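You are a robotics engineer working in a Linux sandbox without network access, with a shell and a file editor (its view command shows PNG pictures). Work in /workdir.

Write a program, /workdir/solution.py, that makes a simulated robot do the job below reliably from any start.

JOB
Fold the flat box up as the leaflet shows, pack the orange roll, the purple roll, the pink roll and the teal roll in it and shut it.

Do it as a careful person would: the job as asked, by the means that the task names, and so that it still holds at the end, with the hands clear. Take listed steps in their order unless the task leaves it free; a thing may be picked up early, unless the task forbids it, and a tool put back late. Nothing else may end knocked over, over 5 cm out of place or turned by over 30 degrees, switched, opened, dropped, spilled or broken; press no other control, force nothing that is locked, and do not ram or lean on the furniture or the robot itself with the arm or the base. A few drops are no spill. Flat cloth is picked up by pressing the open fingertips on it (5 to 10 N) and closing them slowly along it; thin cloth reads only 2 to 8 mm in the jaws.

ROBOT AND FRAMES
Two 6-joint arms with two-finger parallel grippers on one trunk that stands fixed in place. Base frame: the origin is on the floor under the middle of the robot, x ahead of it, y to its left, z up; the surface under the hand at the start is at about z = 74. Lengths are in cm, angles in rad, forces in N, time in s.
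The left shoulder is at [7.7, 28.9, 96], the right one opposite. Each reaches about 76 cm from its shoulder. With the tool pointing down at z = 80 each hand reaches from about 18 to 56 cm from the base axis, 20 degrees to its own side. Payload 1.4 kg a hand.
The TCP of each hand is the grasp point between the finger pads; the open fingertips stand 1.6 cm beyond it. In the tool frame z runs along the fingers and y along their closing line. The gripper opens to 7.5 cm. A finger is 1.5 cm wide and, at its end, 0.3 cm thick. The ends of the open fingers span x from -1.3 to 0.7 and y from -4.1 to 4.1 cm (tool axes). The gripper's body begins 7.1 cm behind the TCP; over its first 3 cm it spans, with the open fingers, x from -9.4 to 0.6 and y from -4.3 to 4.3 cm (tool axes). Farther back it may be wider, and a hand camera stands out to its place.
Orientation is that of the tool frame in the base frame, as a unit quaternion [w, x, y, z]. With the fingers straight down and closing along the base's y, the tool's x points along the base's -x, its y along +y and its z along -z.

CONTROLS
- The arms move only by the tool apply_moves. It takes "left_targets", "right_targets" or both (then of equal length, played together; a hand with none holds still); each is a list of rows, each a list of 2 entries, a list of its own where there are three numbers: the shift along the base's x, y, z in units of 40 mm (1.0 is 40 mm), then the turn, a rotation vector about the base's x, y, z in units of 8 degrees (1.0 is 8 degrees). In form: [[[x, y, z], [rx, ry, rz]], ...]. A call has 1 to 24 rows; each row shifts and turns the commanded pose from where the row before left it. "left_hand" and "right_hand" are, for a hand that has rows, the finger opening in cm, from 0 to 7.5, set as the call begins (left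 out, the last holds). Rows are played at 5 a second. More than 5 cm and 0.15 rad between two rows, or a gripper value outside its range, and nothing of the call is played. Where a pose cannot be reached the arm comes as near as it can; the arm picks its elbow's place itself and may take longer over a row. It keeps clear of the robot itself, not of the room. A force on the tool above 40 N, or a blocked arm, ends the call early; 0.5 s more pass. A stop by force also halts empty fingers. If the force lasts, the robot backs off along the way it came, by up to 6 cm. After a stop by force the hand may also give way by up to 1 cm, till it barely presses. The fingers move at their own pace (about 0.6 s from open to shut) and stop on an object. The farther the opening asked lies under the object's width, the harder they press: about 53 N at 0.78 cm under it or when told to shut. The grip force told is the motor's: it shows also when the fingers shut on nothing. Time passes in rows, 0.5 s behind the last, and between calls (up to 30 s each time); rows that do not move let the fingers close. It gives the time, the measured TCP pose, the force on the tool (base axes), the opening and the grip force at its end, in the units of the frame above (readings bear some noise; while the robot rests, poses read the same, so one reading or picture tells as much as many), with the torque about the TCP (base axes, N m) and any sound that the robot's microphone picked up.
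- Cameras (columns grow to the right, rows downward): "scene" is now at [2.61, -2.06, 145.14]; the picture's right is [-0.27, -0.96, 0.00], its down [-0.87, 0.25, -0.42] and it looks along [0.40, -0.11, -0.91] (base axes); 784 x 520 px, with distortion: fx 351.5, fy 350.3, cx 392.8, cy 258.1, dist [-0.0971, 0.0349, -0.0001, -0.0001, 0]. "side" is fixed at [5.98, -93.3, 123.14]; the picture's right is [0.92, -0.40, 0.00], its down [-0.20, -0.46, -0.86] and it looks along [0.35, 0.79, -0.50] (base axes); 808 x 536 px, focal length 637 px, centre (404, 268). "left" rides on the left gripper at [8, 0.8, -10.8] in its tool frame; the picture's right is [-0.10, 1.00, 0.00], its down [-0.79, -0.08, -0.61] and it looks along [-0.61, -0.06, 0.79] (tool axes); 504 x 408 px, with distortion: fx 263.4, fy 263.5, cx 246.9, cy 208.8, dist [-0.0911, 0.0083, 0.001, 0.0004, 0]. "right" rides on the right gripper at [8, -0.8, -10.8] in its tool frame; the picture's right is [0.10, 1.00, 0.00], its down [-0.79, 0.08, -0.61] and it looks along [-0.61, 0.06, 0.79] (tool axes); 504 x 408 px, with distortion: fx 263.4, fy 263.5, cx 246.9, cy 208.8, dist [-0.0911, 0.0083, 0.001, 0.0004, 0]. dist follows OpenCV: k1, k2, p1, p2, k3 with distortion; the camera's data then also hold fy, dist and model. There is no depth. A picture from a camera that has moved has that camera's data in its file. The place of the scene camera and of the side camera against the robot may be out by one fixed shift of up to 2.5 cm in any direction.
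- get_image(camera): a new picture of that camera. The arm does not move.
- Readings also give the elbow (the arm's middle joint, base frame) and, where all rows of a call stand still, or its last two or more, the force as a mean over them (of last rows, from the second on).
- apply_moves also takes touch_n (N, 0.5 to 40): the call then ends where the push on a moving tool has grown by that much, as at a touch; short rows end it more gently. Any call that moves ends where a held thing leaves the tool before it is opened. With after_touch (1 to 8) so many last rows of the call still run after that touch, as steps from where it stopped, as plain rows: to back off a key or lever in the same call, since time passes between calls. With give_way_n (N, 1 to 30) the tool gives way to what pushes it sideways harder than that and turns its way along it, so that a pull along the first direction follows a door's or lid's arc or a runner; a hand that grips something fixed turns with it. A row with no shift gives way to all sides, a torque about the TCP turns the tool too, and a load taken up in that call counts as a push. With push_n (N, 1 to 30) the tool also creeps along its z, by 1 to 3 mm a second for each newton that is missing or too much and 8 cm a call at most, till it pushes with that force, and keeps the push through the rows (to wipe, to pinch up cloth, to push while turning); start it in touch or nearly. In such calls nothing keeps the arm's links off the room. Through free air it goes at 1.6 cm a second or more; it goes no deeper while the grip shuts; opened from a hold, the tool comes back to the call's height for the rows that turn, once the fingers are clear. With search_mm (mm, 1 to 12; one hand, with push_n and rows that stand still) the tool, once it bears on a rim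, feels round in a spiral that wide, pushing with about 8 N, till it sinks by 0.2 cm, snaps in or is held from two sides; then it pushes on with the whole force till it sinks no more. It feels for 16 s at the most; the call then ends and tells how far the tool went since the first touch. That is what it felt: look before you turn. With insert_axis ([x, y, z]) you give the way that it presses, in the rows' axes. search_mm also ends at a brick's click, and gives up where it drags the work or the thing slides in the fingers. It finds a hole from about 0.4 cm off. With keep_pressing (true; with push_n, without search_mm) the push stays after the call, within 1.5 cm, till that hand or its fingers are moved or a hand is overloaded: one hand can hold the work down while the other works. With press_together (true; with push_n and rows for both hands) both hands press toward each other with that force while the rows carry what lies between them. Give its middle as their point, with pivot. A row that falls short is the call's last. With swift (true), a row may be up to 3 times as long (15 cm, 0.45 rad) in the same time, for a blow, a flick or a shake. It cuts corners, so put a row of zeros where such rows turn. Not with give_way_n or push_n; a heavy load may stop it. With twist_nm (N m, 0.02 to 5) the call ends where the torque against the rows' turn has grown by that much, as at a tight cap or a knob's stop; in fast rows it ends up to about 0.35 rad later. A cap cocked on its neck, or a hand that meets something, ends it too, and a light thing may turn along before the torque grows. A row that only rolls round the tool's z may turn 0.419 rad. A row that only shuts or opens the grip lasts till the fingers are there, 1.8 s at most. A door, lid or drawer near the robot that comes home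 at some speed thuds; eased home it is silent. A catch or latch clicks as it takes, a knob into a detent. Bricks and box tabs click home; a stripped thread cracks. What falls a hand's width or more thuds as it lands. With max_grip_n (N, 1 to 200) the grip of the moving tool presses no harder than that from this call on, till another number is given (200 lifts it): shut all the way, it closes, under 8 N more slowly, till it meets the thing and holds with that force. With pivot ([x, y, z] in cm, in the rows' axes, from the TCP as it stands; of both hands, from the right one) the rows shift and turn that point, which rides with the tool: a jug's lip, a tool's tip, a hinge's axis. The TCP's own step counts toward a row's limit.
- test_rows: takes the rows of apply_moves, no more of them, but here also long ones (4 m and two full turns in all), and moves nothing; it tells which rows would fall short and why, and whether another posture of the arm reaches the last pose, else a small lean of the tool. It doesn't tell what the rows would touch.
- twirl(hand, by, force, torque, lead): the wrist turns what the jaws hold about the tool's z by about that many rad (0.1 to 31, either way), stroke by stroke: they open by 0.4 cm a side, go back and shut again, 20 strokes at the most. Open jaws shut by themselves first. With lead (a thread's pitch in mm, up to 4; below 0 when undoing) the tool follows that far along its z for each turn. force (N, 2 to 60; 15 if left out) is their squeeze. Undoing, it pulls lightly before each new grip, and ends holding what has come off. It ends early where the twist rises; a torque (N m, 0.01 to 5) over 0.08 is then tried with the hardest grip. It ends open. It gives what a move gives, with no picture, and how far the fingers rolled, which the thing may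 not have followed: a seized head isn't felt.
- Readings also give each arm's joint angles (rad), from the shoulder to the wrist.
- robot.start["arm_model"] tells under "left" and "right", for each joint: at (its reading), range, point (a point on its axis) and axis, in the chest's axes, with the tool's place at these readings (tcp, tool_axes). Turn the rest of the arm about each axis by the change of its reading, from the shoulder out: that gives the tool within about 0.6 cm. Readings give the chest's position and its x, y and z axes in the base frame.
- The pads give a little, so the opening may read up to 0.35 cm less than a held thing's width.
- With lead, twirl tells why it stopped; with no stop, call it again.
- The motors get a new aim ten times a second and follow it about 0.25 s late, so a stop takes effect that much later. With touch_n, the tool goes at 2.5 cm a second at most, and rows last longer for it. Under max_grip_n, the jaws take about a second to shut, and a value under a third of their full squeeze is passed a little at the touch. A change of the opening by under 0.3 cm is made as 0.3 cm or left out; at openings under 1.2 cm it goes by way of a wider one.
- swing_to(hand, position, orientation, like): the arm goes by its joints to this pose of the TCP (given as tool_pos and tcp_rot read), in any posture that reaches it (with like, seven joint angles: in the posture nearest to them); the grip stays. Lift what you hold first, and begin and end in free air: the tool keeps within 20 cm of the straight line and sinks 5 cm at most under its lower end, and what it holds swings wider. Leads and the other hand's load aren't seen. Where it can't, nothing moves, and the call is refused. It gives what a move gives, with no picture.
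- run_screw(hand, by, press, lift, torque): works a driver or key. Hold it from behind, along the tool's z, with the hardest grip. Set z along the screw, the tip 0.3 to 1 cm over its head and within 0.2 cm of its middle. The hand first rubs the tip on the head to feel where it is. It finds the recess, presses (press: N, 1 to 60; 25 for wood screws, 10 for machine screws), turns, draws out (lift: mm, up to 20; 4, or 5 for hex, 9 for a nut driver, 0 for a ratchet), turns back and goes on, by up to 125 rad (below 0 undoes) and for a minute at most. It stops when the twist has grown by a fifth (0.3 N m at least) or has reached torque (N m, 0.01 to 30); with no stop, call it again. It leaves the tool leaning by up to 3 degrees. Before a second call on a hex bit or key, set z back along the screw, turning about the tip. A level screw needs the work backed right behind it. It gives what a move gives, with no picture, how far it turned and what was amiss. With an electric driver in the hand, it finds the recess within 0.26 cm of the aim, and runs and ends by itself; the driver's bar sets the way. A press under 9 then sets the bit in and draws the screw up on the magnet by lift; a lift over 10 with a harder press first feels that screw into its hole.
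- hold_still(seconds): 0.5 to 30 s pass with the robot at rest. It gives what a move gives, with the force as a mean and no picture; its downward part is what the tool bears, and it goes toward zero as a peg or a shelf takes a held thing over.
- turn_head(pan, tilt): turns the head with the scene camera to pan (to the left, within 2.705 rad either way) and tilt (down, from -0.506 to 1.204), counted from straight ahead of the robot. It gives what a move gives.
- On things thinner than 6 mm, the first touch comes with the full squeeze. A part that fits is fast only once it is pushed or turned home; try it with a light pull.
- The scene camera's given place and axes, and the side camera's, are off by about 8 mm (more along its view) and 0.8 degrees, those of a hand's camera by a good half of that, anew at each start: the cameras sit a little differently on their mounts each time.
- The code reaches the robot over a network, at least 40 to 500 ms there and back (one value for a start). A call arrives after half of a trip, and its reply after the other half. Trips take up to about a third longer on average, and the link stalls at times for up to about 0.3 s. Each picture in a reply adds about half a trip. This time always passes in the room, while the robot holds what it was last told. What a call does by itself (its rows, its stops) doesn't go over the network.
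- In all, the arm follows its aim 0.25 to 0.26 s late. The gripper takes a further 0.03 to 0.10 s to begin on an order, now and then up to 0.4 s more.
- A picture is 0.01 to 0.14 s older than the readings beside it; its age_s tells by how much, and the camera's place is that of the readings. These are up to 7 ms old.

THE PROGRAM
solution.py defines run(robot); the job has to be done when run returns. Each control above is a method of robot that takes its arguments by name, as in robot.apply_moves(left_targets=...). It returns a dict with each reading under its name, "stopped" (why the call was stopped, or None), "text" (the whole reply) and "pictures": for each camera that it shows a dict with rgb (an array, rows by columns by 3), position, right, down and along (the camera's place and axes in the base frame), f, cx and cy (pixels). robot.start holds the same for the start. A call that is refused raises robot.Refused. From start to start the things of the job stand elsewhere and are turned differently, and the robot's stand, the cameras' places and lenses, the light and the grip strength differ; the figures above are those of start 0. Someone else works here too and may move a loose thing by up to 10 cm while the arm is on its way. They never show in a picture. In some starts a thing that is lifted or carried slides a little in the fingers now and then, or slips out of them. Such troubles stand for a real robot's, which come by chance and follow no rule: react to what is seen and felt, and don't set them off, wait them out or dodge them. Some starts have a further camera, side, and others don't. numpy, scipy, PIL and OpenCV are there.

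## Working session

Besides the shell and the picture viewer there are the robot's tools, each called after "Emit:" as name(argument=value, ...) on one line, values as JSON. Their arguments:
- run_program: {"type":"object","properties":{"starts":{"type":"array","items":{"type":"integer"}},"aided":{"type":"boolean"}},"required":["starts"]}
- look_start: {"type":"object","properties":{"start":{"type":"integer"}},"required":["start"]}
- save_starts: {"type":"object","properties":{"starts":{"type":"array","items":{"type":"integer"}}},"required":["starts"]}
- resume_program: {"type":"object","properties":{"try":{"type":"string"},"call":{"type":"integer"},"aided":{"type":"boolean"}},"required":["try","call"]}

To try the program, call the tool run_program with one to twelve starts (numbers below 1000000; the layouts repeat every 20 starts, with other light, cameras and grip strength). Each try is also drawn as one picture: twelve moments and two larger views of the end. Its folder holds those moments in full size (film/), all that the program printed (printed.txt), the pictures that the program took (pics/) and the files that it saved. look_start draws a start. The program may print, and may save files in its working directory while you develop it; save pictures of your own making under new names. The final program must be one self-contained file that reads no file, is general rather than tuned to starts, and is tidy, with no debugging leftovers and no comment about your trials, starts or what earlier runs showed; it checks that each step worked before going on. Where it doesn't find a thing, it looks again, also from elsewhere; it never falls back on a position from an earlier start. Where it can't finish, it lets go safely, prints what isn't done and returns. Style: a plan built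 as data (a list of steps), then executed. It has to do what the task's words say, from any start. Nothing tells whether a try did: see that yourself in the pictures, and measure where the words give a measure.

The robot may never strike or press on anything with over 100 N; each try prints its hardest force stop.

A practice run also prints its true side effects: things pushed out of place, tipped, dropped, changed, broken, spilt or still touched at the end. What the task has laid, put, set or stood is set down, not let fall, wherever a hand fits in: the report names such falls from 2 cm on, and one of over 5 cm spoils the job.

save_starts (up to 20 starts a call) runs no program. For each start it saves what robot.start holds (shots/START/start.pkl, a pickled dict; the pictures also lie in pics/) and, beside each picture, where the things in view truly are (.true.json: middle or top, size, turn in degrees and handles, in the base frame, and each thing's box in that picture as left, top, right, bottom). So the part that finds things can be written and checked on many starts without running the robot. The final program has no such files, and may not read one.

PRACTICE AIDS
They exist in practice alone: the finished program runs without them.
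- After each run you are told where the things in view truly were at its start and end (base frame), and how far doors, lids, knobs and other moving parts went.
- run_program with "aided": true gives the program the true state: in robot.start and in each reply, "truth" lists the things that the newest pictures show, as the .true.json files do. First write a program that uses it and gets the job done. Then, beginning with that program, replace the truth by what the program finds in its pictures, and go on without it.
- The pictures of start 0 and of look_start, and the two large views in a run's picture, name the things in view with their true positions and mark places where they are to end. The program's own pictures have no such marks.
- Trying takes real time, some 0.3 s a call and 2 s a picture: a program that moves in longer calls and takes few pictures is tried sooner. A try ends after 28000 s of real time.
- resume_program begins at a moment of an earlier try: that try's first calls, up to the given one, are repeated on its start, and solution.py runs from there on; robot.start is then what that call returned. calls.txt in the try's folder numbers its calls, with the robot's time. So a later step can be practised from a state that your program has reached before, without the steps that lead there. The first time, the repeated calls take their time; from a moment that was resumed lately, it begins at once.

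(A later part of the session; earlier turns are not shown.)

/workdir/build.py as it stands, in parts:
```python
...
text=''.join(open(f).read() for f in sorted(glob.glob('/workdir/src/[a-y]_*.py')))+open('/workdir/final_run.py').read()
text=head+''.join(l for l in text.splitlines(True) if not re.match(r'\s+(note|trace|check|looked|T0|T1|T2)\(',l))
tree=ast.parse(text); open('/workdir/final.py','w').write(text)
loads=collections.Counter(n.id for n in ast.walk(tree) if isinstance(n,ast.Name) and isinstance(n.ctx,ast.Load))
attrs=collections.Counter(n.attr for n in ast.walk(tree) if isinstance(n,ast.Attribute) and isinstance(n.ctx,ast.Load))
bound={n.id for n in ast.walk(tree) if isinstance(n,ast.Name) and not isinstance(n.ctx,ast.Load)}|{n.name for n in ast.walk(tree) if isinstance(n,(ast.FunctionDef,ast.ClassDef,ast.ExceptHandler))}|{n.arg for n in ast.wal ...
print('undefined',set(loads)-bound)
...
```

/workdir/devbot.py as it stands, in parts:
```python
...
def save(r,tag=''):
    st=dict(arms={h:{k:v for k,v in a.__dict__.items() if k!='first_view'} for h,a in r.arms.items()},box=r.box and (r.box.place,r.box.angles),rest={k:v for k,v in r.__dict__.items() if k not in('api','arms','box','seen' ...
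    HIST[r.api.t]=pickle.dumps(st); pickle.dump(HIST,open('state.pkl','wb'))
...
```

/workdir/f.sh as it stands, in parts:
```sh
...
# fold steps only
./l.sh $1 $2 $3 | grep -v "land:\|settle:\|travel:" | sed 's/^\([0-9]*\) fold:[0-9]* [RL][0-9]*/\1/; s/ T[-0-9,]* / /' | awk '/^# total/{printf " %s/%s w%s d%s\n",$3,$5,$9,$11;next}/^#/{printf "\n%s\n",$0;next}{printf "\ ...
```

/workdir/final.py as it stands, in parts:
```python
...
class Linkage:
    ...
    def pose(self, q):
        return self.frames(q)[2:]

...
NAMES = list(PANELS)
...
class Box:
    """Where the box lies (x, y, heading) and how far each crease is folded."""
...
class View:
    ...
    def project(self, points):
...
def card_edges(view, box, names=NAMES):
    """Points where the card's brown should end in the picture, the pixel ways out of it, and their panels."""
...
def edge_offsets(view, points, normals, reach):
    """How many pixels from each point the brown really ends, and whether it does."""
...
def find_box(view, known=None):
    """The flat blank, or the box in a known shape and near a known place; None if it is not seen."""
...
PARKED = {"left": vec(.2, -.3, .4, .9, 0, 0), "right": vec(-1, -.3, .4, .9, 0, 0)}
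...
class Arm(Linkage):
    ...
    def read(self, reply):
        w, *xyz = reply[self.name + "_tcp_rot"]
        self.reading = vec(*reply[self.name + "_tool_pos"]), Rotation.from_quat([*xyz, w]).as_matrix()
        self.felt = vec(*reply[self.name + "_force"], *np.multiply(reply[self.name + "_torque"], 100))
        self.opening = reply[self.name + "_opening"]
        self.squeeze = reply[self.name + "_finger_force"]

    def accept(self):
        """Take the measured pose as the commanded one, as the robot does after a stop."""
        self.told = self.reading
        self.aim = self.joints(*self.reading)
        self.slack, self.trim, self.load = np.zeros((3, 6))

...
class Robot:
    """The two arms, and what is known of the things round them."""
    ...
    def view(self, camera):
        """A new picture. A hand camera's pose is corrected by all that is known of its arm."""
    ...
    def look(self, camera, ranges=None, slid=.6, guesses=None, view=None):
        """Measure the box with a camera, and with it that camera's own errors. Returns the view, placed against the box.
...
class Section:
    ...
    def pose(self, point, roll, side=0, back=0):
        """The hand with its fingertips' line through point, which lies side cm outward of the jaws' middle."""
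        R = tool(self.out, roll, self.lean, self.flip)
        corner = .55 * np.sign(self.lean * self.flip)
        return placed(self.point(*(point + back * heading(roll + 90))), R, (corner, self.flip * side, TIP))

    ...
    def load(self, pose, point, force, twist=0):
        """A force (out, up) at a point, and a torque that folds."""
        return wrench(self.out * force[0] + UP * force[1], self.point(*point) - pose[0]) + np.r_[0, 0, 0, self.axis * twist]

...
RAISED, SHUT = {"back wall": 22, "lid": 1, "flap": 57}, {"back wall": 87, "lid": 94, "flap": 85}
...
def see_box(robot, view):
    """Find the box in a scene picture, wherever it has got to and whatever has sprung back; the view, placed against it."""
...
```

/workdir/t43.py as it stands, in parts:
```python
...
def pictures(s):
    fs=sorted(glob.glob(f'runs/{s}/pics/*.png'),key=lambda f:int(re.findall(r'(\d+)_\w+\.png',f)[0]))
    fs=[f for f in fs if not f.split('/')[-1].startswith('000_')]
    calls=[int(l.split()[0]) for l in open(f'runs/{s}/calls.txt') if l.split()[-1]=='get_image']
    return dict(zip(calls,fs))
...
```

```bash
cd /workdir && export OMP_NUM_THREADS=1 OPENBLAS_NUM_THREADS=1 && cat t42.py | head -20; grep -n "\.look(" src/*.py | cut -c1-170; cat > t48.py <<'E'
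import json,sys,pickle,glob,re,types,numpy as np
from PIL import Image
from t43 import pictures
G={}; exec(''.join(open(f).read() for f in sorted(glob.glob('/workdir/src/[a-y]_*.py'))),G); globals().update({k:v for k,v in G.items() if k!='__builtins__'})
G.update(trace=lambda *a:0,note=lambda *a:0,check=lambda *a:0,looked=lambda r,c,f,t:print('  fit',f.agree,f.count,[round(x[0]) for x in t]))
def pic(f): j=json.load(open(f[:-3]+'json')); j['rgb']=np.array(Image.open(f).convert('RGB')); return j
def robot(start,f):
    api=types.SimpleNamespace(start=pickle.load(open(f'shots/{start%20}/start.pkl','rb')),get_image=lambda camera:{'pictures':{camera:pic(f)}})
    r=Robot(api)
    for a in r.arms.values(): a.reading=a.pose(PARKED[a.name]); a.accept()
    return r
if __name__=='__main__':
    P=pictures('121_start117')
    for k in P:
        if 50<k<180: j=pic(P[k]); print(k,np.round(j['position'],1),np.round(j['along'],2))
    for k in (184,186,188,190):
        r=robot(117,P[k]); r.box=Box((31,-19,0),{'far side':15}); v=r.view('scene'); print(k,find_box(v,r.box).place)
        try: see_box(r,v); print(r.box.place)
        except Failed as e: print(e)
    P=pictures('121_start118')
    for k in (1170,1178,1188,1234):
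        r=robot(118,P[k]); r.arms['left'].opening=5.2; r.box=Box((38.2,-13.1,-2),{**{n:90 for n in NAMES[1:]},**RAISED}); v=r.view('left'); print(k,len(card_edges(v,r.box)[0]))
        try: r.look('left',view=v); print(r.box.place)
        except Failed as e: print(e)
E
python3 t48.py
```

```text
import pickle,json,glob,re,sys,cv2,numpy as np
src=''.join(open(f).read() for f in sorted(glob.glob('src/[a-y]_*.py')))
exec(src); note=trace=lambda *a:None
np.set_printoptions(precision=2,suppress=True,linewidth=200)
def pic(f):
    d=json.load(open(f[:-4]+'.json')); d['rgb']=cv2.imread(f)[:,:,::-1].copy(); return d
def score_at(view,colour,floor):
    m=find_roll(view,colour,floor)
    if m is None: return 0,None
    mask=cv2.GaussianBlur(tinted(colours(view),colour).astype(np.float32),(0,0),1)
    ring=np.array([turn(UP,a)@X for a in range(0,360,8)]); middle=vec(*m,floor)
    rim=ROLL_RADIUS*ring+ROLL_HEIGHT*UP*(ring@(view.eye-middle)<ROLL_RADIUS)[:,None]
    i,o=(sample(mask,view.project((middle+rim+k*.1*ring)[None])) for k in(-1,1))
    return (i-o).mean(),m
if __name__=='__main__':
  for s in sys.argv[1:]:
    H=pickle.load(open(f'runs/{s}/state.pkl','rb')); H=[pickle.loads(v) for k,v in sorted(H.items())]
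    fs=sorted(glob.glob(f'runs/{s}/pics/*.png'),key=lambda f:int(re.findall(r'(\d+)_\w+\.png',f)[0]))
    calls=[l.split() for l in open(f'runs/{s}/calls.txt')]
    tpic={json.load(open(f[:-4]+'.json')).get('time_s',None):f for f in fs[-3:]}
src/e_roll.py:182:    robot.look(arm.name)
src/e_roll.py:259:    robot.look(arm.name)
src/f_twist.py:122:    robot.look(arm.name)
src/g_front.py:151:    robot.look("left", {"front wall": (0, 62), "inner wall": (-30, 70)}, guesses=guesses)
src/g_front.py:252:    robot.look(arm.name)
src/g_pack.py:76:    view = robot.look(arm.name)
src/g_pack.py:193:    robot.look(arm.name, view=view)
src/h_lid.py:161:        robot.look(arm.name, {"back wall": (wall - 20, wall + 15), "lid": (lid - 12, lid + 12)})
src/h_lid.py:219:        robot.look(arm.name, {"lid": (AJAR - 15, 92), "flap": (40, 90)}, 1)
src/i_slide.py:64:    robot.look(arms[0].name)
src/i_slide.py:79:    robot.look(arms[0].name, slid=2)
src/j_plan.py:48:    return robot.look("scene", slid=1.5, guesses=guesses, view=view)
src/j_plan.py:92:            robot.look(name, slid=0)
src/j_plan.py:94:    robot.look("scene", slid=0)
src/j_plan.py:149:    robot.look(arm.name, {name: (0, 88), **{ear: (-10, 0) for ear in family(name)[1:]}}, 1.5)
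src/j_plan.py:228:        robot.look(arm.name, {"back wall": (0, 45), "flap": (20, 80)})
58 [ 32.7 -42.1  95. ] [-0.13 -0.59 -0.8 ]
63 [ 47.9 -28.7  93.3] [-0.08  0.62 -0.78]
85 [ 47.5 -28.3  93.5] [-0.07  0.61 -0.79]
108 [ 48.3 -28.4  93.4] [-0.08  0.62 -0.78]
129 [ 46.6 -28.2  93.6] [-0.06  0.61 -0.79]
152 [ 49.9 -26.8  92.8] [-0.17  0.62 -0.77]
179 [ 34.6 -14.6  96. ] [ 0.17 -0.23 -0.96]Traceback (most recent call last):
  File "/workdir/t48.py", line 17, in <module>
    r=robot(117,P[k]); r.box=Box((31,-19,0),{'far side':15}); v=r.view('scene'); print(k,find_box(v,r.box).place)
                             ~~~^^^^^^^^^^^^^^^^^^^^^^^^^^^^
  File "<string>", line 238, in __init__
KeyError: 'near side'
```

```bash
cd /workdir && export OMP_NUM_THREADS=1 OPENBLAS_NUM_THREADS=1 && sed -n 150,184p runs/121_start117/calls.txt | awk '{printf "%s:%s%s ", $1,$2,substr($4,1,1)}'; echo; sed -i "s/Box((31,-19,0),{'far side':15})/Box((38,-19,0)).folded({'far side':70})/" t48.py && sed -i 's/if 50<k<180/if 0/' t48.py && python3 t48.py; sed -n '/^class Box/,$p' src/a_geom.py
```

```text
150:323.2a 151:329.3a 152:329.7g 153:332.8a 154:334.0a 155:335.3a 156:336.6a 157:338.4a 158:339.7a 159:341.0a 160:342.3a 161:343.7a 162:344.9a 163:346.9a 164:348.6a 165:350.3a 166:352.0a 167:354.1a 168:355.6a 169:357.3a 170:359.0a 171:361.2a 172:362.8a 173:364.5a 174:366.1a 175:368.0a 176:369.6a 177:371.5a 178:379.6a 179:380.0g 180:395.2a 181:396.8a 182:398.4a 183:399.8t 184:400.1g 
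184 [ 28.  -21.5  -2. ]
  fit 119 357 [1164, 1143, 1170, 1132]
the box is not seen where it should be
186 [ 27.5 -21.   -2. ]
  fit 190 430 [1162, 1151, 1143, 1127]
the box is not seen where it should be
188 [ 28.  -21.5  -2. ]
  fit 174 435 [1443, 1468, 1469, 1474]
the box is not seen where it should be
190 [ 27.5 -21.5  -2. ]
  fit 207 424 [1496, 1505, 1613, 1520]
the box is not seen where it should be
1170 289
  fit 204 335 [577, 570]
[ 38.12 -13.11  -2.73]
1178 265
  fit 195 319 [365, 448]
[ 39.41 -14.95  -4.  ]
1188 147
  fit 70 143 [501, 494]
the box is not seen where it should be
1234 150
  fit 56 138 [486, 485]
the box is not seen where it should be
class Box:
    """Where the box lies (x, y, heading) and how far each crease is folded."""

    def __init__(self, place, angles=None):
        self.place = np.array(place, float)
        self.angles = dict(angles or {name: 0.0 for name in NAMES[1:]})
        self.R = turn(UP, self.place[2])
        self.origin = vec(*self.place[:2], TABLE)
        frames = {"base": (self.R, self.origin + UP * HALF)}
        for name in NAMES[1:]:
            parent, crease, way = PANELS[name][:3]
            R, shift = frames[parent]
            Q, crease = turn(np.cross(way, UP), self.angles[name]), vec(*crease, 0)
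            frames[name] = R @ Q, shift + R @ (crease - Q @ crease)
        self.turns, self.shifts = (np.array([frames[n][i] for n in NAMES]) for i in (0, 1))

    def folded(self, changes):
        return Box(self.place, {**self.angles, **changes})

    def at(self, point):
        """A point in box axes, in the base frame."""
        return self.origin + np.asarray(point, float) @ self.R.T

    def local(self, place):
        """A place on the table, in box axes."""
        return (place[:2] - self.place[:2]) @ self.R[:2, :2]

    def on(self, name, point):
        """A point of a panel, given as on the flat blank, in the base frame."""
        k = NAMES.index(name)
        return self.shifts[k] + np.asarray(point, float) @ self.turns[k].T

    def crease(self, name):
        """The middle and the axis of a panel's crease."""
        _, middle, way = PANELS[name][:3]
        return self.on(name, vec(*middle, 0)), self.turns[NAMES.index(name)] @ np.cross(way, UP)

    def planes(self):
        normals = PLANES[..., :3] @ self.turns.transpose(0, 2, 1)
        return normals, PLANES[..., 3] + (normals * self.shifts[:, None]).sum(-1)

    def distances(self, points):
        """About how far points are from each panel."""
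        normals, offsets = self.planes()
        out = (points @ normals.reshape(-1, 3).T).reshape(points.shape[:-1] + offsets.shape) - offsets
        return np.hypot(np.maximum(out[..., :2].max(-1), 0), np.maximum(out[..., 2:].max(-1), 0))

    def cast(self, eye, rays):
        """What rays meet (0 nothing, 1 a cut edge, 2 a face of the card) and how far away."""
        normals, offsets = self.planes()
        slope = (rays @ normals.reshape(-1, 3).T).reshape((-1,) + offsets.shape) + 1e-12
        t = (offsets - normals @ eye) / slope
        entry = np.where(slope < 0, t, -np.inf)
        depth = entry.max(-1)
        depth[(depth > np.where(slope > 0, t, np.inf).min(-1)) | (depth < 0)] = np.inf
        rows, first = np.arange(len(rays)), depth.argmin(1)
        depth, plane = depth[rows, first], entry[rows, first].argmax(1)
        kind = np.where(np.isinf(depth), 0, np.where(CUT[first, plane], 1, 2))
        spot = (eye + rays * np.where(kind > 0, depth, 0)[:, None] - self.origin) @ self.R
        for slot in SLOTS:
            kind[(first == 0) & ((spot[:, :2] > slot[0]) & (spot[:, :2] < slot[2])).all(1)] = 1
        return kind, depth
```

```bash
cd /workdir && export OMP_NUM_THREADS=1 OPENBLAS_NUM_THREADS=1 && cat > t49.py <<'E'
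from t48 import *
import cv2
ims=[]
def snap(r,c,fit,t):
    view,box=fit.view,fit.box; print('  fit',fit.agree,fit.count)
    s=1.2; im=cv2.resize(view.rgb[:,:,::-1],None,fx=s,fy=s); P,N,O=card_edges(view,box); off,ok=edge_offsets(view,P,N,3)
    for u,o,k in zip(view.project(P),off,ok): cv2.circle(im,tuple(int(v) for v in (u+.5)*s),2,(0,255,0) if k and abs(o)<1.5 else (0,255,255) if k else (0,0,255),-1)
    ims.append(im)
G['looked']=snap
P=pictures('121_start118')
for k in (1188,1234):
    r=robot(118,P[k]); r.arms['left'].opening=5.2; r.box=Box((38.2,-13.1,-2),{**{n:90 for n in NAMES[1:]},**RAISED}); v=r.view('left')
    try: r.look('left',view=v)
    except Failed as e: print(e)
cv2.imwrite('v/m.png',np.hstack(ims))
E
python3 t49.py
```

```text
  fit 70 143
the box is not seen where it should be
  fit 56 138
the box is not seen where it should be
```

View /workdir/v/m.png

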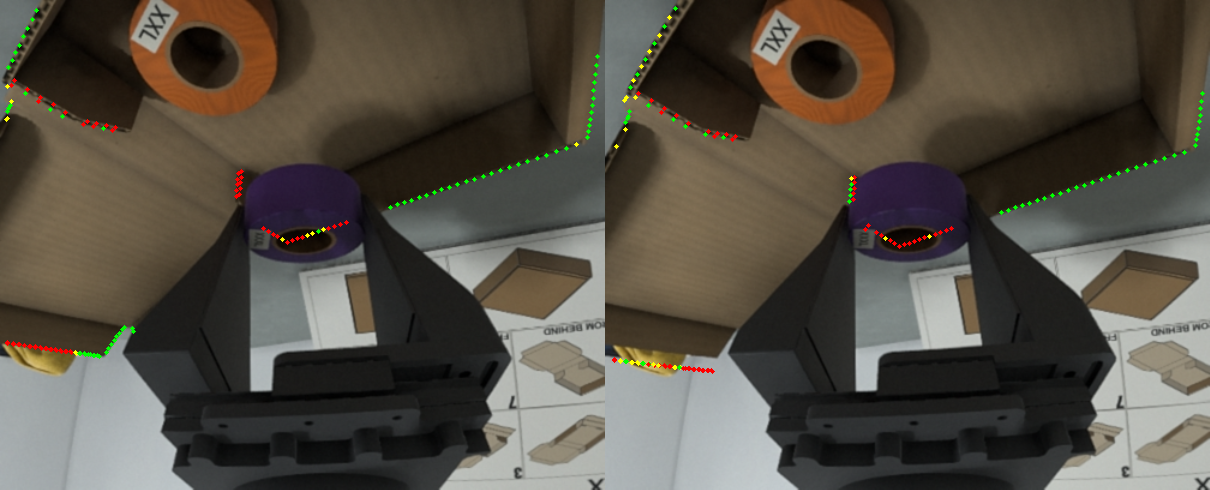

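```bash
cd /workdir && python3 - <<'E'
from t43 import *
from PIL import Image,ImageDraw
im=[]
for s,ks in (('101',(1291,1309,1316,1335)),('115',(1183,1205,1212,1231))):
    P=pictures('121_start'+s)
    for k in ks:
        m=Image.open(P[k]).convert('RGB')
        if 'scene' in P[k]: m=m.crop((330,170,530,332))
        m=m.resize((440,356),Image.LANCZOS); ImageDraw.Draw(m).text((4,4),f'{s} {k}',fill=(255,255,0)); im.append(m)
W=Image.new('RGB',(440*4,356*2))
for i,m in enumerate(im): W.paste(m,(440*(i%4),356*(i//4)))
W.save('v/m.png')
E
n=$(grep -n "tuck (" runs/114_start62/log.txt | head -1 | cut -d: -f1); sed -n "$n,\$p" runs/114_start62/log.txt | cut -c1-175 | sed 's/go:[0-9]* //; s/ o[0-9.]*g[0-9]*//g; s/ T[-0-9,]*//g; s/ r[-0-9,]* / /g' | awk '/^# [0-9]+ [0-9]+ /{printf "%s ",$0; next}{print}' | head -62
```

```text
# 1874 tuck (20, -1) bw91/90 lid73/71 B46,-7,11 d1.2,0.8,1.2
1875 tuck_flap:2050 L8 e-0.1,-0.2,-0.2 F3,-4,1 | 
# 70 58 1.6 0 0 1876 L5 e-0.3,0.4,0.0 F-3,6,0 R5 e-0.9,0.7,-1.2 F-1,0,0 | 
# 70 68 1.9 0.8 -0.1 1877 L5 e0.0,-0.1,-0.1 F4,-4,1 R5 e-0.9,0.8,-1.2 F1,-1,0 | 
# 70 78 2 1.8 -0.2 1878 L5 e-0.2,0.0,0.0 F2,-2,1 R5 e-0.8,0.8,-1.2 F1,-2,-1 | bw88 lid76 flap61
# 70 88 2 2.8 -0.3 1879 L5 e-0.6,0.5,-0.2 F-4,9,0 R5 e-0.8,0.8,-1.2 F1,-2,-1 | fbe89 nbe89 bw85 lid80
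# 70 100 2 3.5 -0.6 1880 L5 e-0.5,1.1,-0.1 F-4,10,2 R5 e-0.8,0.7,-1.2 F-1,-3,0 |  B46.0,-7.5,10.0
# 70 100 2 4.3 -0.9 1881 L5 e-0.4,1.1,-0.1 F-3,10,1 R5 e-0.8,0.6,-1.2 F1,-4,0 | 
# 76 100 2 4.3 -0.2 1882 L5 e0.1,0.4,0.5 F3,1,2 R5 e-0.7,0.6,-1.2 F2,-3,0 | lid85 flap65
# 82 100 2 4.3 1.3 1883 L5 e0.1,0.2,2.2 F1,3,10 R5 e-0.8,0.6,-1.2 F1,-2,-1 | 
# 77 100 2 4.3 -1.2 1884 L5 e0.3,0.7,0.4 F-3,10,2 R5 e-0.6,0.3,-1.3 F1,-5,0 |  B46.6,-7.8,8.0
# 70 100 2 4.7 -1.2 1885 L5 e0.4,0.6,0.1 F-3,11,2 R5 e-0.6,0.2,-1.3 F0,-5,1 |  B46.6,-7.9,8.0,0.8
# 70 100 2 5.5 -1.1 1886 L5 e0.4,0.8,0.1 F-3,13,1 R5 e-0.6,0.2,-1.3 F0,-5,-1 | 
# 76 100 2 5.5 -0.1 1887 L5 e0.5,0.1,0.6 F3,1,3 R5 e-0.6,0.2,-1.3 F0,-5,0 |  B46.4,-8.0,9.0
# 82 100 2 5.5 1.4 1888 L5 e0.5,0.1,2.2 F1,4,9 R5 e-0.6,0.1,-1.3 F0,-5,-1 | 
# 77 100 2 5.5 -1.1 1889 L5 e0.0,0.7,0.4 F-4,12,3 R5 e-0.5,0.1,-1.3 F1,-6,0 | 
# 70 100 2 6.0 -1.1 1890 L5 e0.2,0.7,0.0 F-4,12,1 R5 e-0.5,0.0,-1.4 F0,-6,0 |  B46.6,-8.1,8.0,0.7
# 70 100 2 6.8 -1.1 1891 L5 e0.5,0.5,0.2 F-1,10,1 R5 e-0.5,0.0,-1.4 F0,-6,0 | 
# 76 100 2 6.8 0.1 1892 L5 e0.6,0.2,0.7 F3,2,4 R5 e-0.5,0.0,-1.4 F-1,-7,-1 |  B46.5,-8.2,9.0
# 82 100 2 6.8 1.6 1893 L5 e0.5,0.2,2.3 F1,6,10 R5 e-0.5,0.0,-1.4 F1,-6,-2 | 
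# 77 100 2 6.8 -0.9 1894 L5 e0.0,0.8,0.5 F-4,13,4 R5 e-0.5,0.0,-1.4 F0,-5,0 | 
# 70 58 1.6 0 0 1895 L5 e-0.2,0.1,-0.1 F-3,5,-2 R5 e-0.5,0.1,-1.3 F1,0,0 | lid81 flap57 B46.6,-8.0,8.0
1896 rise:866 L7 e0.0,0.1,0.0 F-3,4,-2 | fwg90
1897 travel:931 L6 e0.1,-0.4,-0.1 F5,-7,0 | 
# look left 163/200 -1.8,0.4,-0.1 0.2,0.5,1.7 [621]
# 1898 tuck (20, -1) bw85/90 lid80/79 B47,-8,8 d0.3,1.0,0.0
1899 tuck_flap:2050 L10 e-0.4,-0.2,-0.3 F2,-3,0 | lid83
1900 settle:842 L2 e-0.4,-0.1,-0.3 F-2,0,0 | 
1901 settle:842 L2 e-0.3,0.0,-0.2 F-1,0,-2 | 
# 70 55 1.6 0 0 1902 L5 e0.2,0.0,0.3 F-4,4,-1 R5 e-0.5,0.1,-1.2 F0,-1,1 | lid80 B46.6,-8.0,9.0
# 70 68 1.9 0.8 0.5 1903 L5 e0.4,-0.3,-0.2 F4,-5,1 R5 e-0.5,0.1,-1.2 F1,-2,-1 | 
# 70 78 2 1.8 0.3 1904 L5 e0.2,0.0,-0.1 F4,-3,0 R5 e-0.5,0.2,-1.2 F0,-2,-2 | 
# 70 88 2 2.8 0.1 1905 L5 e-0.4,0.9,-0.2 F-5,8,1 R5 e-0.4,0.1,-1.2 F1,-3,-1 | flap58 B46.6,-8.0,8.0
# 70 100 2 3.5 -0.3 1906 L5 e-0.1,0.9,0.2 F-4,9,1 R5 e-0.4,0.1,-1.2 F2,-3,-1 | lid81
# 70 100 2 4.3 -0.1 1907 L5 e-0.1,1.1,0.0 F-4,10,1 R5 e-0.4,0.1,-1.2 F0,-4,-1 | 
# 76 100 2 4.3 0.9 1908 L5 e0.1,0.4,-0.2 F4,-2,1 R5 e-0.4,0.1,-1.2 F0,-4,-1 | bw86 lid88 flap47
# 82 100 2 4.3 2.4 1909 L5 e1.0,0.5,0.7 F3,1,5 R5 e-0.4,0.1,-1.2 F1,-4,-1 | lid91 flap26
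# 77 100 2 4.3 -0.1 1910 L5 e0.5,1.1,0.0 F-4,10,1 R5 e-0.4,0.1,-1.2 F0,-4,1 | lid88 flap44
# 70 100 2 4.7 -0.1 1911 L5 e0.3,1.0,-0.2 F-5,11,0 R5 e-0.4,0.0,-1.2 F-1,-4,1 | lid86 B46.9,-8.1,7.0,0.6
# 70 100 2 5.5 -0.5 1912 L5 e0.8,0.8,0.2 F-1,10,2 R5 e-0.4,-0.1,-1.2 F0,-6,0 | lid85
# 76 100 2 5.5 0.8 1913 L5 e0.4,0.6,-0.3 F4,1,1 R5 e-0.4,0.0,-1.2 F0,-4,0 | lid89 flap43 B47.0,-8.1,6.0
# 82 100 2 5.5 2.3 1914 L5 e1.1,0.6,0.8 F3,3,4 R5 e-0.4,0.0,-1.2 F0,-5,0 | lid91 flap27
# 77 100 2 5.5 -0.2 1915 L5 e0.3,-3.8,1.9 F-5,5,1 R5 e-0.9,1.5,-0.8 F1,0,-2 | bw85 lid79 flap44 B46.8,-6.7,4.0
# 70 100 2 6.0 -0.2 1916 L5 e0.6,-4.3,1.3 F-3,6,-1 R5 e-0.9,1.6,-0.7 F1,-2,-1 | lid75
# 70 100 2 6.8 0.8 1917 L5 e0.7,-4.5,1.4 F-2,4,2 R5 e-0.9,1.5,-0.7 F2,-3,-2 | 
# 76 100 2 6.8 2.8 1918 L5 e0.6,-4.2,1.0 F5,-5,1 R5 e-1.3,1.8,-0.8 F1,-3,-1 | lid83 B46.7,-6.3,4.0
# 82 100 2 6.8 4.3 1919 L5 e0.2,-3.8,1.3 F3,-3,2 R5 e-1.4,2.0,-0.7 F1,-2,0 | bw88 lid88 flap41
# 77 100 2 6.8 1.8 1920 L5 e-0.3,-3.6,0.7 F-3,5,0 R5 e-1.5,2.0,-0.7 F1,-1,-1 | bw86 lid83 flap44 B46.6,-6.1,3.0
# 70 55 1.6 0 0 1921 L5 e0.1,-0.1,0.2 F-4,5,0 R5 e-0.7,0.9,-0.9 F1,0,0 | bw85 lid78 B46.6,-5.9,4.0
1922 rise:866 L7 e0.1,0.0,0.4 F-4,6,-1 | lid74
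1923 travel:931 L7 e0.0,-0.6,-0.2 F5,-6,0 | 
# look left 117/122 0.1,-2.9,-0.1 0.0,0.6,5.0 [684]
# 1924 tuck (20, -1) lid74/68 flap44/44 B47,-6,4 d0.8,1.4,0.9
1925 tuck_flap:2050 L7 e0.0,-0.2,-0.1 F3,-4,0 | 
# 70 44 1.6 0 0 1926 L5 e0.0,0.1,0.1 F-4,4,-1 R5 e-0.8,0.8,-0.9 F2,0,0 | flap47
# 70 68 1.9 0.8 0.2 1927 L5 e0.1,0.0,0.2 F3,-1,1 R5 e-0.8,0.8,-0.9 F0,-1,0 | lid76 flap54 B46.6,-6.5,4.0
# 70 78 2 1.8 0.5 1928 L5 e0.2,-0.3,0.0 F4,-2,2 R5 e-0.8,1.0,-0.9 F2,-1,0 | lid78 flap59 B46.7,-7.0,4.0
# 70 88 2 2.8 0.6 1929 L5 e-0.4,0.2,-0.4 F-3,6,0 R5 e-0.8,1.0,-0.9 F0,-2,-2 | lid78 flap68
# 70 100 2 3.5 -0.0 1930 L5 e-0.3,0.5,-0.2 F-3,7,1 R5 e-0.8,1.0,-0.9 F0,-2,-1 | flap83
# 70 100 2 4.3 -0.3 1931 L5 e0.0,0.1,-0.1 F-1,6,1 R5 e-0.8,0.9,-0.9 F-1,-2,0 | lid78 flap89
# 76 100 2 4.3 0.6 1932 L5 e0.2,-0.3,-0.2 F4,0,0 R5 e-0.8,0.9,-0.9 F-1,-2,1 | lid83 flap93
# 82 100 2 4.3 2.1 1933 L5 e0.2,-0.2,-0.4 F4,0,0 R5 e-0.9,0.9,-0.9 F-2,-2,0 | bw86 lid89
```

View /workdir/v/m.png

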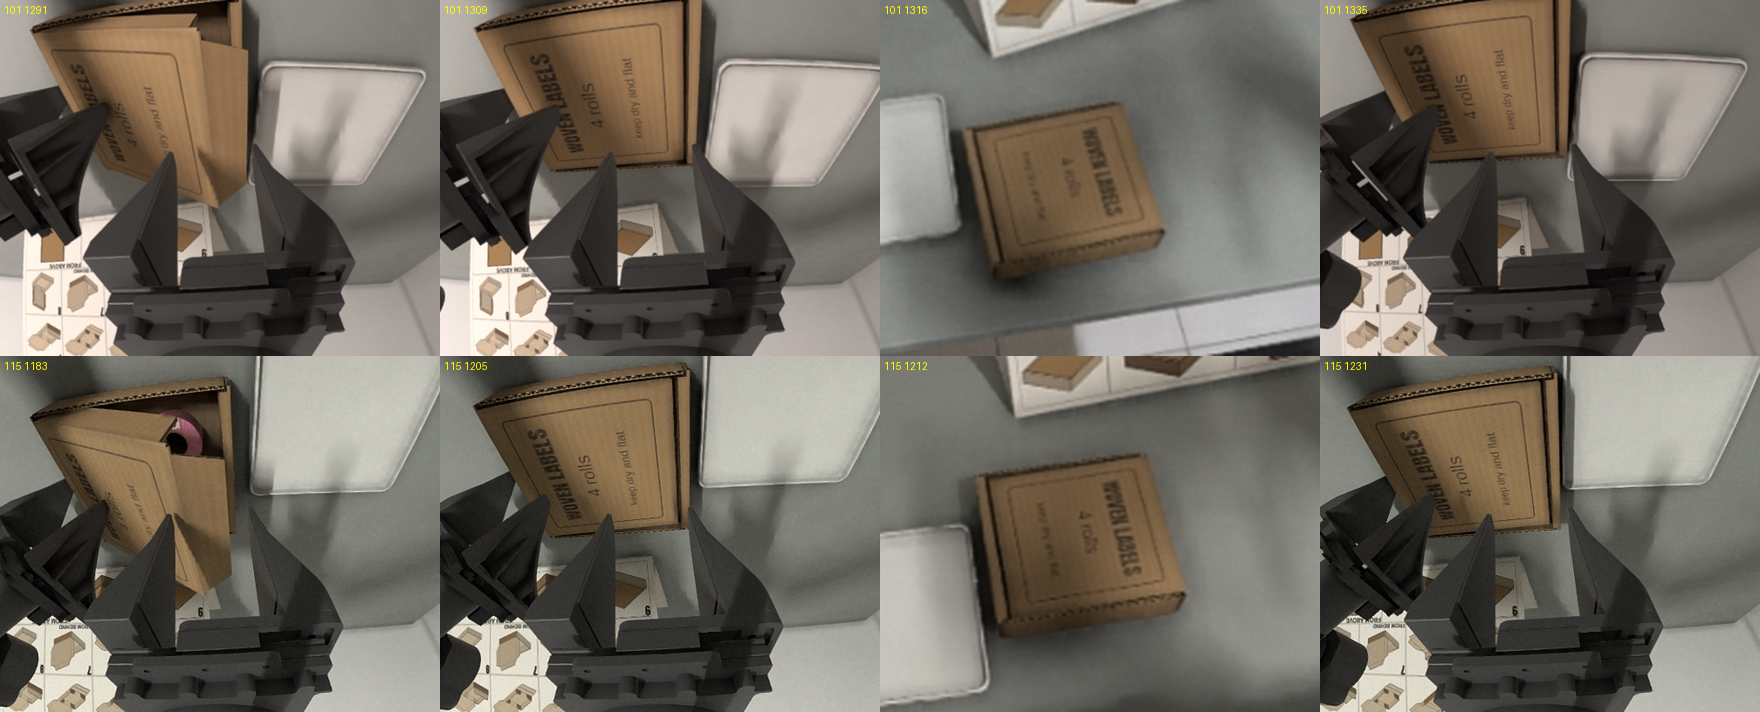

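```bash
cd /workdir; wc -l src/* final.py; cat src/b_vision.py
```

```text
   287 src/a_geom.py
   241 src/b_vision.py
   107 src/b_where.py
   403 src/c_robot.py
    43 src/d_fold.py
   329 src/e_roll.py
   140 src/f_twist.py
   263 src/g_front.py
   195 src/g_pack.py
   228 src/h_lid.py
   137 src/i_slide.py
   297 src/j_plan.py
  2653 final.py
  5323 total


# ---------------------------------------------------------------- pictures

COARSE = 3
TINTS = {"orange": (23, 9, .56), "purple": (268, 20, .28), "pink": (340, 16, .22), "teal": (184, 18, .3),
         "card": (31, 14, .24)}     # hue, its leeway and the least saturation


def colours(view):
    """Hue, saturation and brightness, with the colour cast taken out."""
    rgb = cv2.GaussianBlur(view.rgb.astype(np.float32), (0, 0), .7) / 255
    hsv = cv2.cvtColor(rgb, cv2.COLOR_RGB2HSV)
    grey = np.r_[rgb[(hsv[..., 1] < .25) & (hsv[..., 2] > .25)], np.ones((1, 3), np.float32)]
    return cv2.cvtColor(rgb / np.median(grey / grey.mean(1, keepdims=True), 0), cv2.COLOR_RGB2HSV)


def tinted(hsv, name):
    hue, leeway, least = TINTS[name]
    return (np.abs((hsv[..., 0] - hue + 180) % 360 - 180) < leeway) & (hsv[..., 1] > least) & (hsv[..., 2] > .1)


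def sample(image, pixels):
    """The image's values at pixels, which have two leading axes."""
    pixels = np.asarray(pixels, np.float32)
    return cv2.remap(image, pixels[..., 0], pixels[..., 1], cv2.INTER_LINEAR, borderMode=cv2.BORDER_REPLICATE)


class View:
    """A picture with its camera. Balls stand for the arms in it."""

    def __init__(self, picture):
        self.rgb = np.asarray(picture["rgb"])
        self.eye = np.array(picture["position"], float)
        self.R = Rotation.from_matrix(np.array([picture[k] for k in ("right", "down", "along")]).T).as_matrix()
        self.focal = vec(picture["f"], picture.get("fy", picture["f"]))
        self.centre = vec(picture["cx"], picture["cy"])
        self.lens = np.array(picture.get("dist", [0] * 5), float)
        self.size = np.array(self.rgb.shape[1::-1])
        self.balls = np.zeros((0, 3)), np.zeros(0)
        smooth = cv2.GaussianBlur(self.rgb.astype(np.float32), (0, 0), .7)
        self.brown, self.light = smooth[..., 0] - smooth[..., 2], smooth.mean(-1)

    def shifted(self, change):
        view = copy.copy(self)
        view.eye, view.R = self.eye + change[:3], cv2.Rodrigues(np.array(change[3:6]))[0] @ self.R
        return view

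    def project(self, points):
        q = (points - self.eye) @ self.R
        u = q[..., :2] / np.maximum(q[..., 2:], 1e-3)
        u = u * np.minimum(1, 1.7 / (np.linalg.norm(u, axis=-1, keepdims=True) + 1e-9))
        r = (u * u).sum(-1, keepdims=True)
        k1, k2, p1, p2, k3 = self.lens
        tilt = vec(p2, p1)
        return (u * (1 + r * (k1 + r * (k2 + r * k3)) + 2 * (u @ tilt)[..., None]) + r * tilt) * self.focal + self.centre

    def rays(self, pixels):
        K = np.array([[self.focal[0], 0, self.centre[0]], [0, self.focal[1], self.centre[1]], [0, 0, 1]])
        u = cv2.undistortPointsIter(np.array(pixels, float).reshape(-1, 1, 2), K, self.lens, None, None, (3, 30, 1e-7))
        return unit(np.c_[u[:, 0], np.ones(len(u))]) @ self.R.T

    def on_plane(self, pixels, z):
        rays = self.rays(pixels)
        return self.eye + rays * ((z - self.eye[2]) / rays[:, 2:])

    def cover(self, centres, radii):
        self.balls = (centres - self.eye) @ self.R, radii

    def sees(self, points, border=5):
        """Whether points are in the picture and not behind an arm."""
        pixels, (centres, radii) = self.project(points), self.balls
        along = unit(points - self.eye) @ self.R @ centres.T
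        hidden = ((centres ** 2).sum(1) - along ** 2 < radii ** 2) & (along > 0)
        hidden &= along - radii < np.linalg.norm(points - self.eye, axis=1)[:, None]
        return (pixels > border).all(1) & (pixels < self.size - border - 1).all(1) & ~hidden.any(1)

    def sort_pixels(self):
        """Coarse maps of where there is card (1) or plainly none (-1), and of where there are rolls."""
        hsv = colours(self)[::COARSE, ::COARSE]
        grid = np.stack(np.meshgrid(*(np.arange(0, count, COARSE) for count in self.size)), -1)
        shown = self.sees(self.eye + 200 * self.rays(grid)).reshape(grid.shape[:2]) & (hsv[..., 2] > .1)
        self.cell = 2 * (COARSE * (self.eye[2] - TABLE) / self.focal[0]) ** 2
        self.rolls = tinted(hsv, "purple") | tinted(hsv, "pink") | tinted(hsv, "teal")
        self.card = (2 * (tinted(hsv, "card") | tinted(hsv, "orange")) - 1) * (shown & ~self.rolls)


# The outline of a finger as its camera sees it: x, distance beyond the pad, z (tool axes).
FINGER_BACK = np.array([(.55, .07, 1.56), (.55, .28, 1.56), (.55, .75, -1.1), (.55, 2.34, -4.9)])
FINGER_PAD = np.array([(.3, .07, 1.8), (-.7, .07, 1.73), (-1.4, .07, 1.07), (-4.2, .07, -3.07)])


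def mount_shift(view, pose, opening):
    """How far a hand camera sits off its told place (tool axes), found from the fingers' outline."""
    points, tangents = [], []
    for side in (-1, 1):
        for line, way in ((FINGER_BACK, 1), (FINGER_PAD, -1)):
            line = (line + [0, opening / 2, 0]) * [1, side, 1]
            for a, b in zip(line, line[1:]):
                count = int(np.clip(np.linalg.norm(b - a) * 6, 2, 14))
                points += [a + (b - a) * (i + .5) / count for i in range(count)]
                tangents += [unit(b - a) * way * side] * count
    p, R = pose
    points, tangents = np.array(points) @ R.T + p, np.array(tangents) @ R.T
    normals = unit(view.project(points + .05 * tangents) - view.project(points))[:, ::-1] * [1, -1]
    light = np.log(view.light + 40)
    best = np.zeros(3)
    for step, count, width in ((.17, 10, 3), (.05, 4, 1.5), (.02, 3, 1.2)):
        shifts = best + np.stack(np.meshgrid(*[np.arange(-count, count + 1) * step] * 3), -1).reshape(-1, 3)
        pixels = view.project(points - (shifts @ R.T)[:, None])
        rise = sample(light, pixels + normals * width) - sample(light, pixels - normals * width)
        best = shifts[np.clip(rise, -.2, .4).mean(1).argmax()]
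    steps = np.arange(-3, 3.1, .25)
    for _ in range(2):
        pixels = view.project(points - R @ best)
        rise = np.maximum(np.diff(sample(view.light, pixels[:, None] + normals[:, None] * steps[:, None])), 1e-3) ** 2
        offsets = (rise * (steps[1:] - .125)).sum(1) / rise.sum(1)
        J = ((view.project(points - R @ best - .01 * R.T[:, None]) - pixels) * normals).sum(-1).T / .01
        weight = 1 / (1 + (offsets / .7) ** 2)
        best = best + np.linalg.solve((J.T * weight) @ J, (J.T * weight) @ offsets)
    return best


def card_edges(view, box, names=NAMES):
    """Points where the card's brown should end in the picture, the pixel ways out of it, and their panels."""
    pick = np.isin(EDGE_OWNERS, [NAMES.index(n) for n in names])
    owners = EDGE_OWNERS[pick]
    points = np.einsum("nij,nj->ni", box.turns[owners], EDGE_POINTS[pick]) + box.shifts[owners]
    tangents = np.einsum("nij,nj->ni", box.turns[owners], EDGE_TANGENTS[pick])
    seen = view.sees(points)
    points, tangents, owners = points[seen], tangents[seen], owners[seen]
    depth = np.linalg.norm(points - view.eye, axis=1)
    across = unit(np.cross(tangents, points - view.eye)) * (depth / view.focal[0])[:, None]
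    kinds, depths = box.cast(view.eye, unit(np.concatenate([points + k * across for k in (-1.6, -.3, .3, 1.6)]) - view.eye))
    face, depths = (kinds == 2).reshape(4, -1), depths.reshape(4, -1)
    good = (face[0] == face[1]) & (face[2] == face[3]) & (face[1] != face[2]) & (depths[1:3].min(0) > depth - .5)
    across *= np.where(face[0], 1, -1)[:, None]
    along = unit(view.project(points + .05 * tangents) - view.project(points))
    normals = along[:, ::-1] * [1, -1]
    normals *= np.sign(((view.project(points + across) - view.project(points)) * normals).sum(1))[:, None]
    return points[good], normals[good], owners[good]


def edge_rates(view, box, points, normals, owners, creases):
    """How many pixels edge points move outward with the camera's shift and turn, and with a degree of each crease."""
    motions = [-axis + 0 * points for axis in np.eye(3)] + [-np.cross(axis, points - view.eye) for axis in np.eye(3)]
    for name in creases:
        middle, axis = box.crease(name)
        moved = np.isin(owners, [NAMES.index(n) for n in family(name)])
        motions.append(np.cross(axis, points - middle) * moved[:, None] * np.radians(1))
    return ((view.project(points + 1e-4 * np.array(motions)) - view.project(points)) * normals).sum(-1).T / 1e-4


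def brown_drop(view, pixels, normals, width=1.5):
    """How sharply the brown ends at pixels; about 0.3 at a clear edge."""
    inside, outside = pixels - normals * width, pixels + normals * width
    return (sample(view.brown, inside) - sample(view.brown, outside)) / (sample(view.light, inside) + 15)


def edge_offsets(view, points, normals, reach):
    """How many pixels from each point the brown really ends, and whether it does."""
    steps = np.arange(-reach, reach + .1, .5)
    pixels = view.project(points)[:, None] + normals[:, None] * steps[:, None]
    drop = brown_drop(view, pixels, normals[:, None])
    best = (np.minimum(drop, .25) + .2 * drop - .08 * (steps / reach) ** 2).argmax(1)
    weight = np.exp(-.5 * ((steps - steps[best, None]) / 1.2) ** 2) * np.maximum(drop, 1e-3) ** 3
    return (weight * steps).sum(1) / weight.sum(1), drop[np.arange(len(best)), best] > .07


def edge_score(view, box, names, slack=1.5):
    """Evidence for these panels' being as the box has them: edges found count for it, missing ones against."""
    points, normals, _ = card_edges(view, box, names)
    if not len(points):
        return 0.0
    pixels = view.project(points)[:, None] + normals[:, None] * vec(-slack, 0, slack)[:, None]
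    drop = (brown_drop(view, pixels, normals[:, None]) * [.8, 1, .8]).max(1)
    return float((np.clip(drop, 0, .2) / .2 - .3).sum())


def area_score(view, box):
    """Evidence for the box's outline: card inside it counts for it; anything else, and rolls where the lid is, against."""
    mask = np.zeros(view.card.shape, np.uint8)
    for name in sorted(NAMES, key="lid".__eq__):
        cv2.fillPoly(mask, [np.int32(view.project(box.on(name, OUTLINES[name])) * 16 / COARSE)], 1 + (name == "lid"), shift=4)
    return view.cell * (view.card[mask > 0].sum() - 3 * view.rolls[mask > 1].sum())


class Fit:
    """A camera's pose against the box, and some creases, fitted to the card's edges.

    prior is the covariance of the camera's shift and turn; creases gives each free crease's spread.
    """

    def __init__(self, view, box, prior, creases, reaches, start=np.zeros(6), names=NAMES):
        view = view.shifted(start)
        known = np.diag(np.r_[np.zeros(6), [1 / spread ** 2 for spread in creases.values()]])
        known[:6, :6] = np.linalg.inv(prior)
        total, information, self.agree, self.count = np.r_[start, np.zeros(len(creases))], known, 0, 0
        for reach in reaches:
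            points, normals, owners = card_edges(view, box, names)
            if len(points) < 8:
                break
            offsets, found = edge_offsets(view, points, normals, reach)
            J = edge_rates(view, box, points, normals, owners, creases)
            change = np.zeros(len(total))
            for scale in np.geomspace(reach, max(.7, reach / 6), 6):
                weight = found / (1 + ((offsets - J @ change) / scale) ** 2) ** 2 / (2.5 * scale) ** 2
                information = (J.T * weight) @ J + known
                change = np.linalg.solve(information, (J.T * weight) @ offsets - known @ total)
            total += change
            view = view.shifted(change)
            box = box.folded({n: box.angles[n] + d for n, d in zip(creases, change[6:])})
            self.agree, self.count = int((found & (np.abs(offsets - J @ change) < 1.5)).sum()), len(points)
        self.view, self.box, self.change, self.spread = view, box, total[:6], np.linalg.inv(information)[:6, :6]
        self.score = edge_score(view, box, NAMES, 1) + area_score(view, box) - self.change @ known[:6, :6] @ self.change

    @property
    def good(self):
        return self.agree >= max(30, .5 * self.count)


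def best_fit(view, box, prior, loose, ranges):
    """The best of several fits. loose gives the spread of creases that are about known, ranges the span of the rest."""
    pixels = view.focal[0] * np.sqrt(np.trace(prior[:3, :3]) / np.sum((view.eye - box.origin) ** 2) + np.trace(prior[3:, 3:]))
    reaches = [r for r in (40, 30, 20, 14, 9) if r < 2 * pixels] + [6, 4, 3]
    unsure = {n for name in ranges for n in family(name)}
    starts = [np.zeros(6)]
    if pixels > 12:
        draws = np.random.default_rng(0).multivariate_normal(np.zeros(6), prior, 100)
        starts += sorted(draws, key=lambda draw: -area_score(view.shifted(draw), box))[:4 if pixels < 35 else 8]
    sure = [n for n in NAMES if n not in unsure]
    fits = [Fit(view, box, prior, loose, reaches, start, names) for start in starts for names in ([sure, NAMES] if ranges else [sure])]
    best = max(fits, key=lambda fit: fit.score)
    free = {**loose, **{name: 8.0 for name in ranges}}
    for name in list(ranges) * min(2, len(ranges)):
        seed, shapes = best, [best.box.folded({name: angle}) for angle in np.arange(ranges[name][0], ranges[name][1] + 1, 2.0)]
        scores = np.array([edge_score(seed.view, shape, family(name)) + area_score(seed.view, shape) for shape in shapes])
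        peaks = [i for i in np.argsort(-scores) if scores[i] >= scores[max(0, i - 3):i + 4].max()]
        fits = [Fit(view, shapes[i], prior, free, (6, 4, 3), seed.change) for i in peaks[:4]]
        best = max(fits, key=lambda fit: fit.score)
    return best
```

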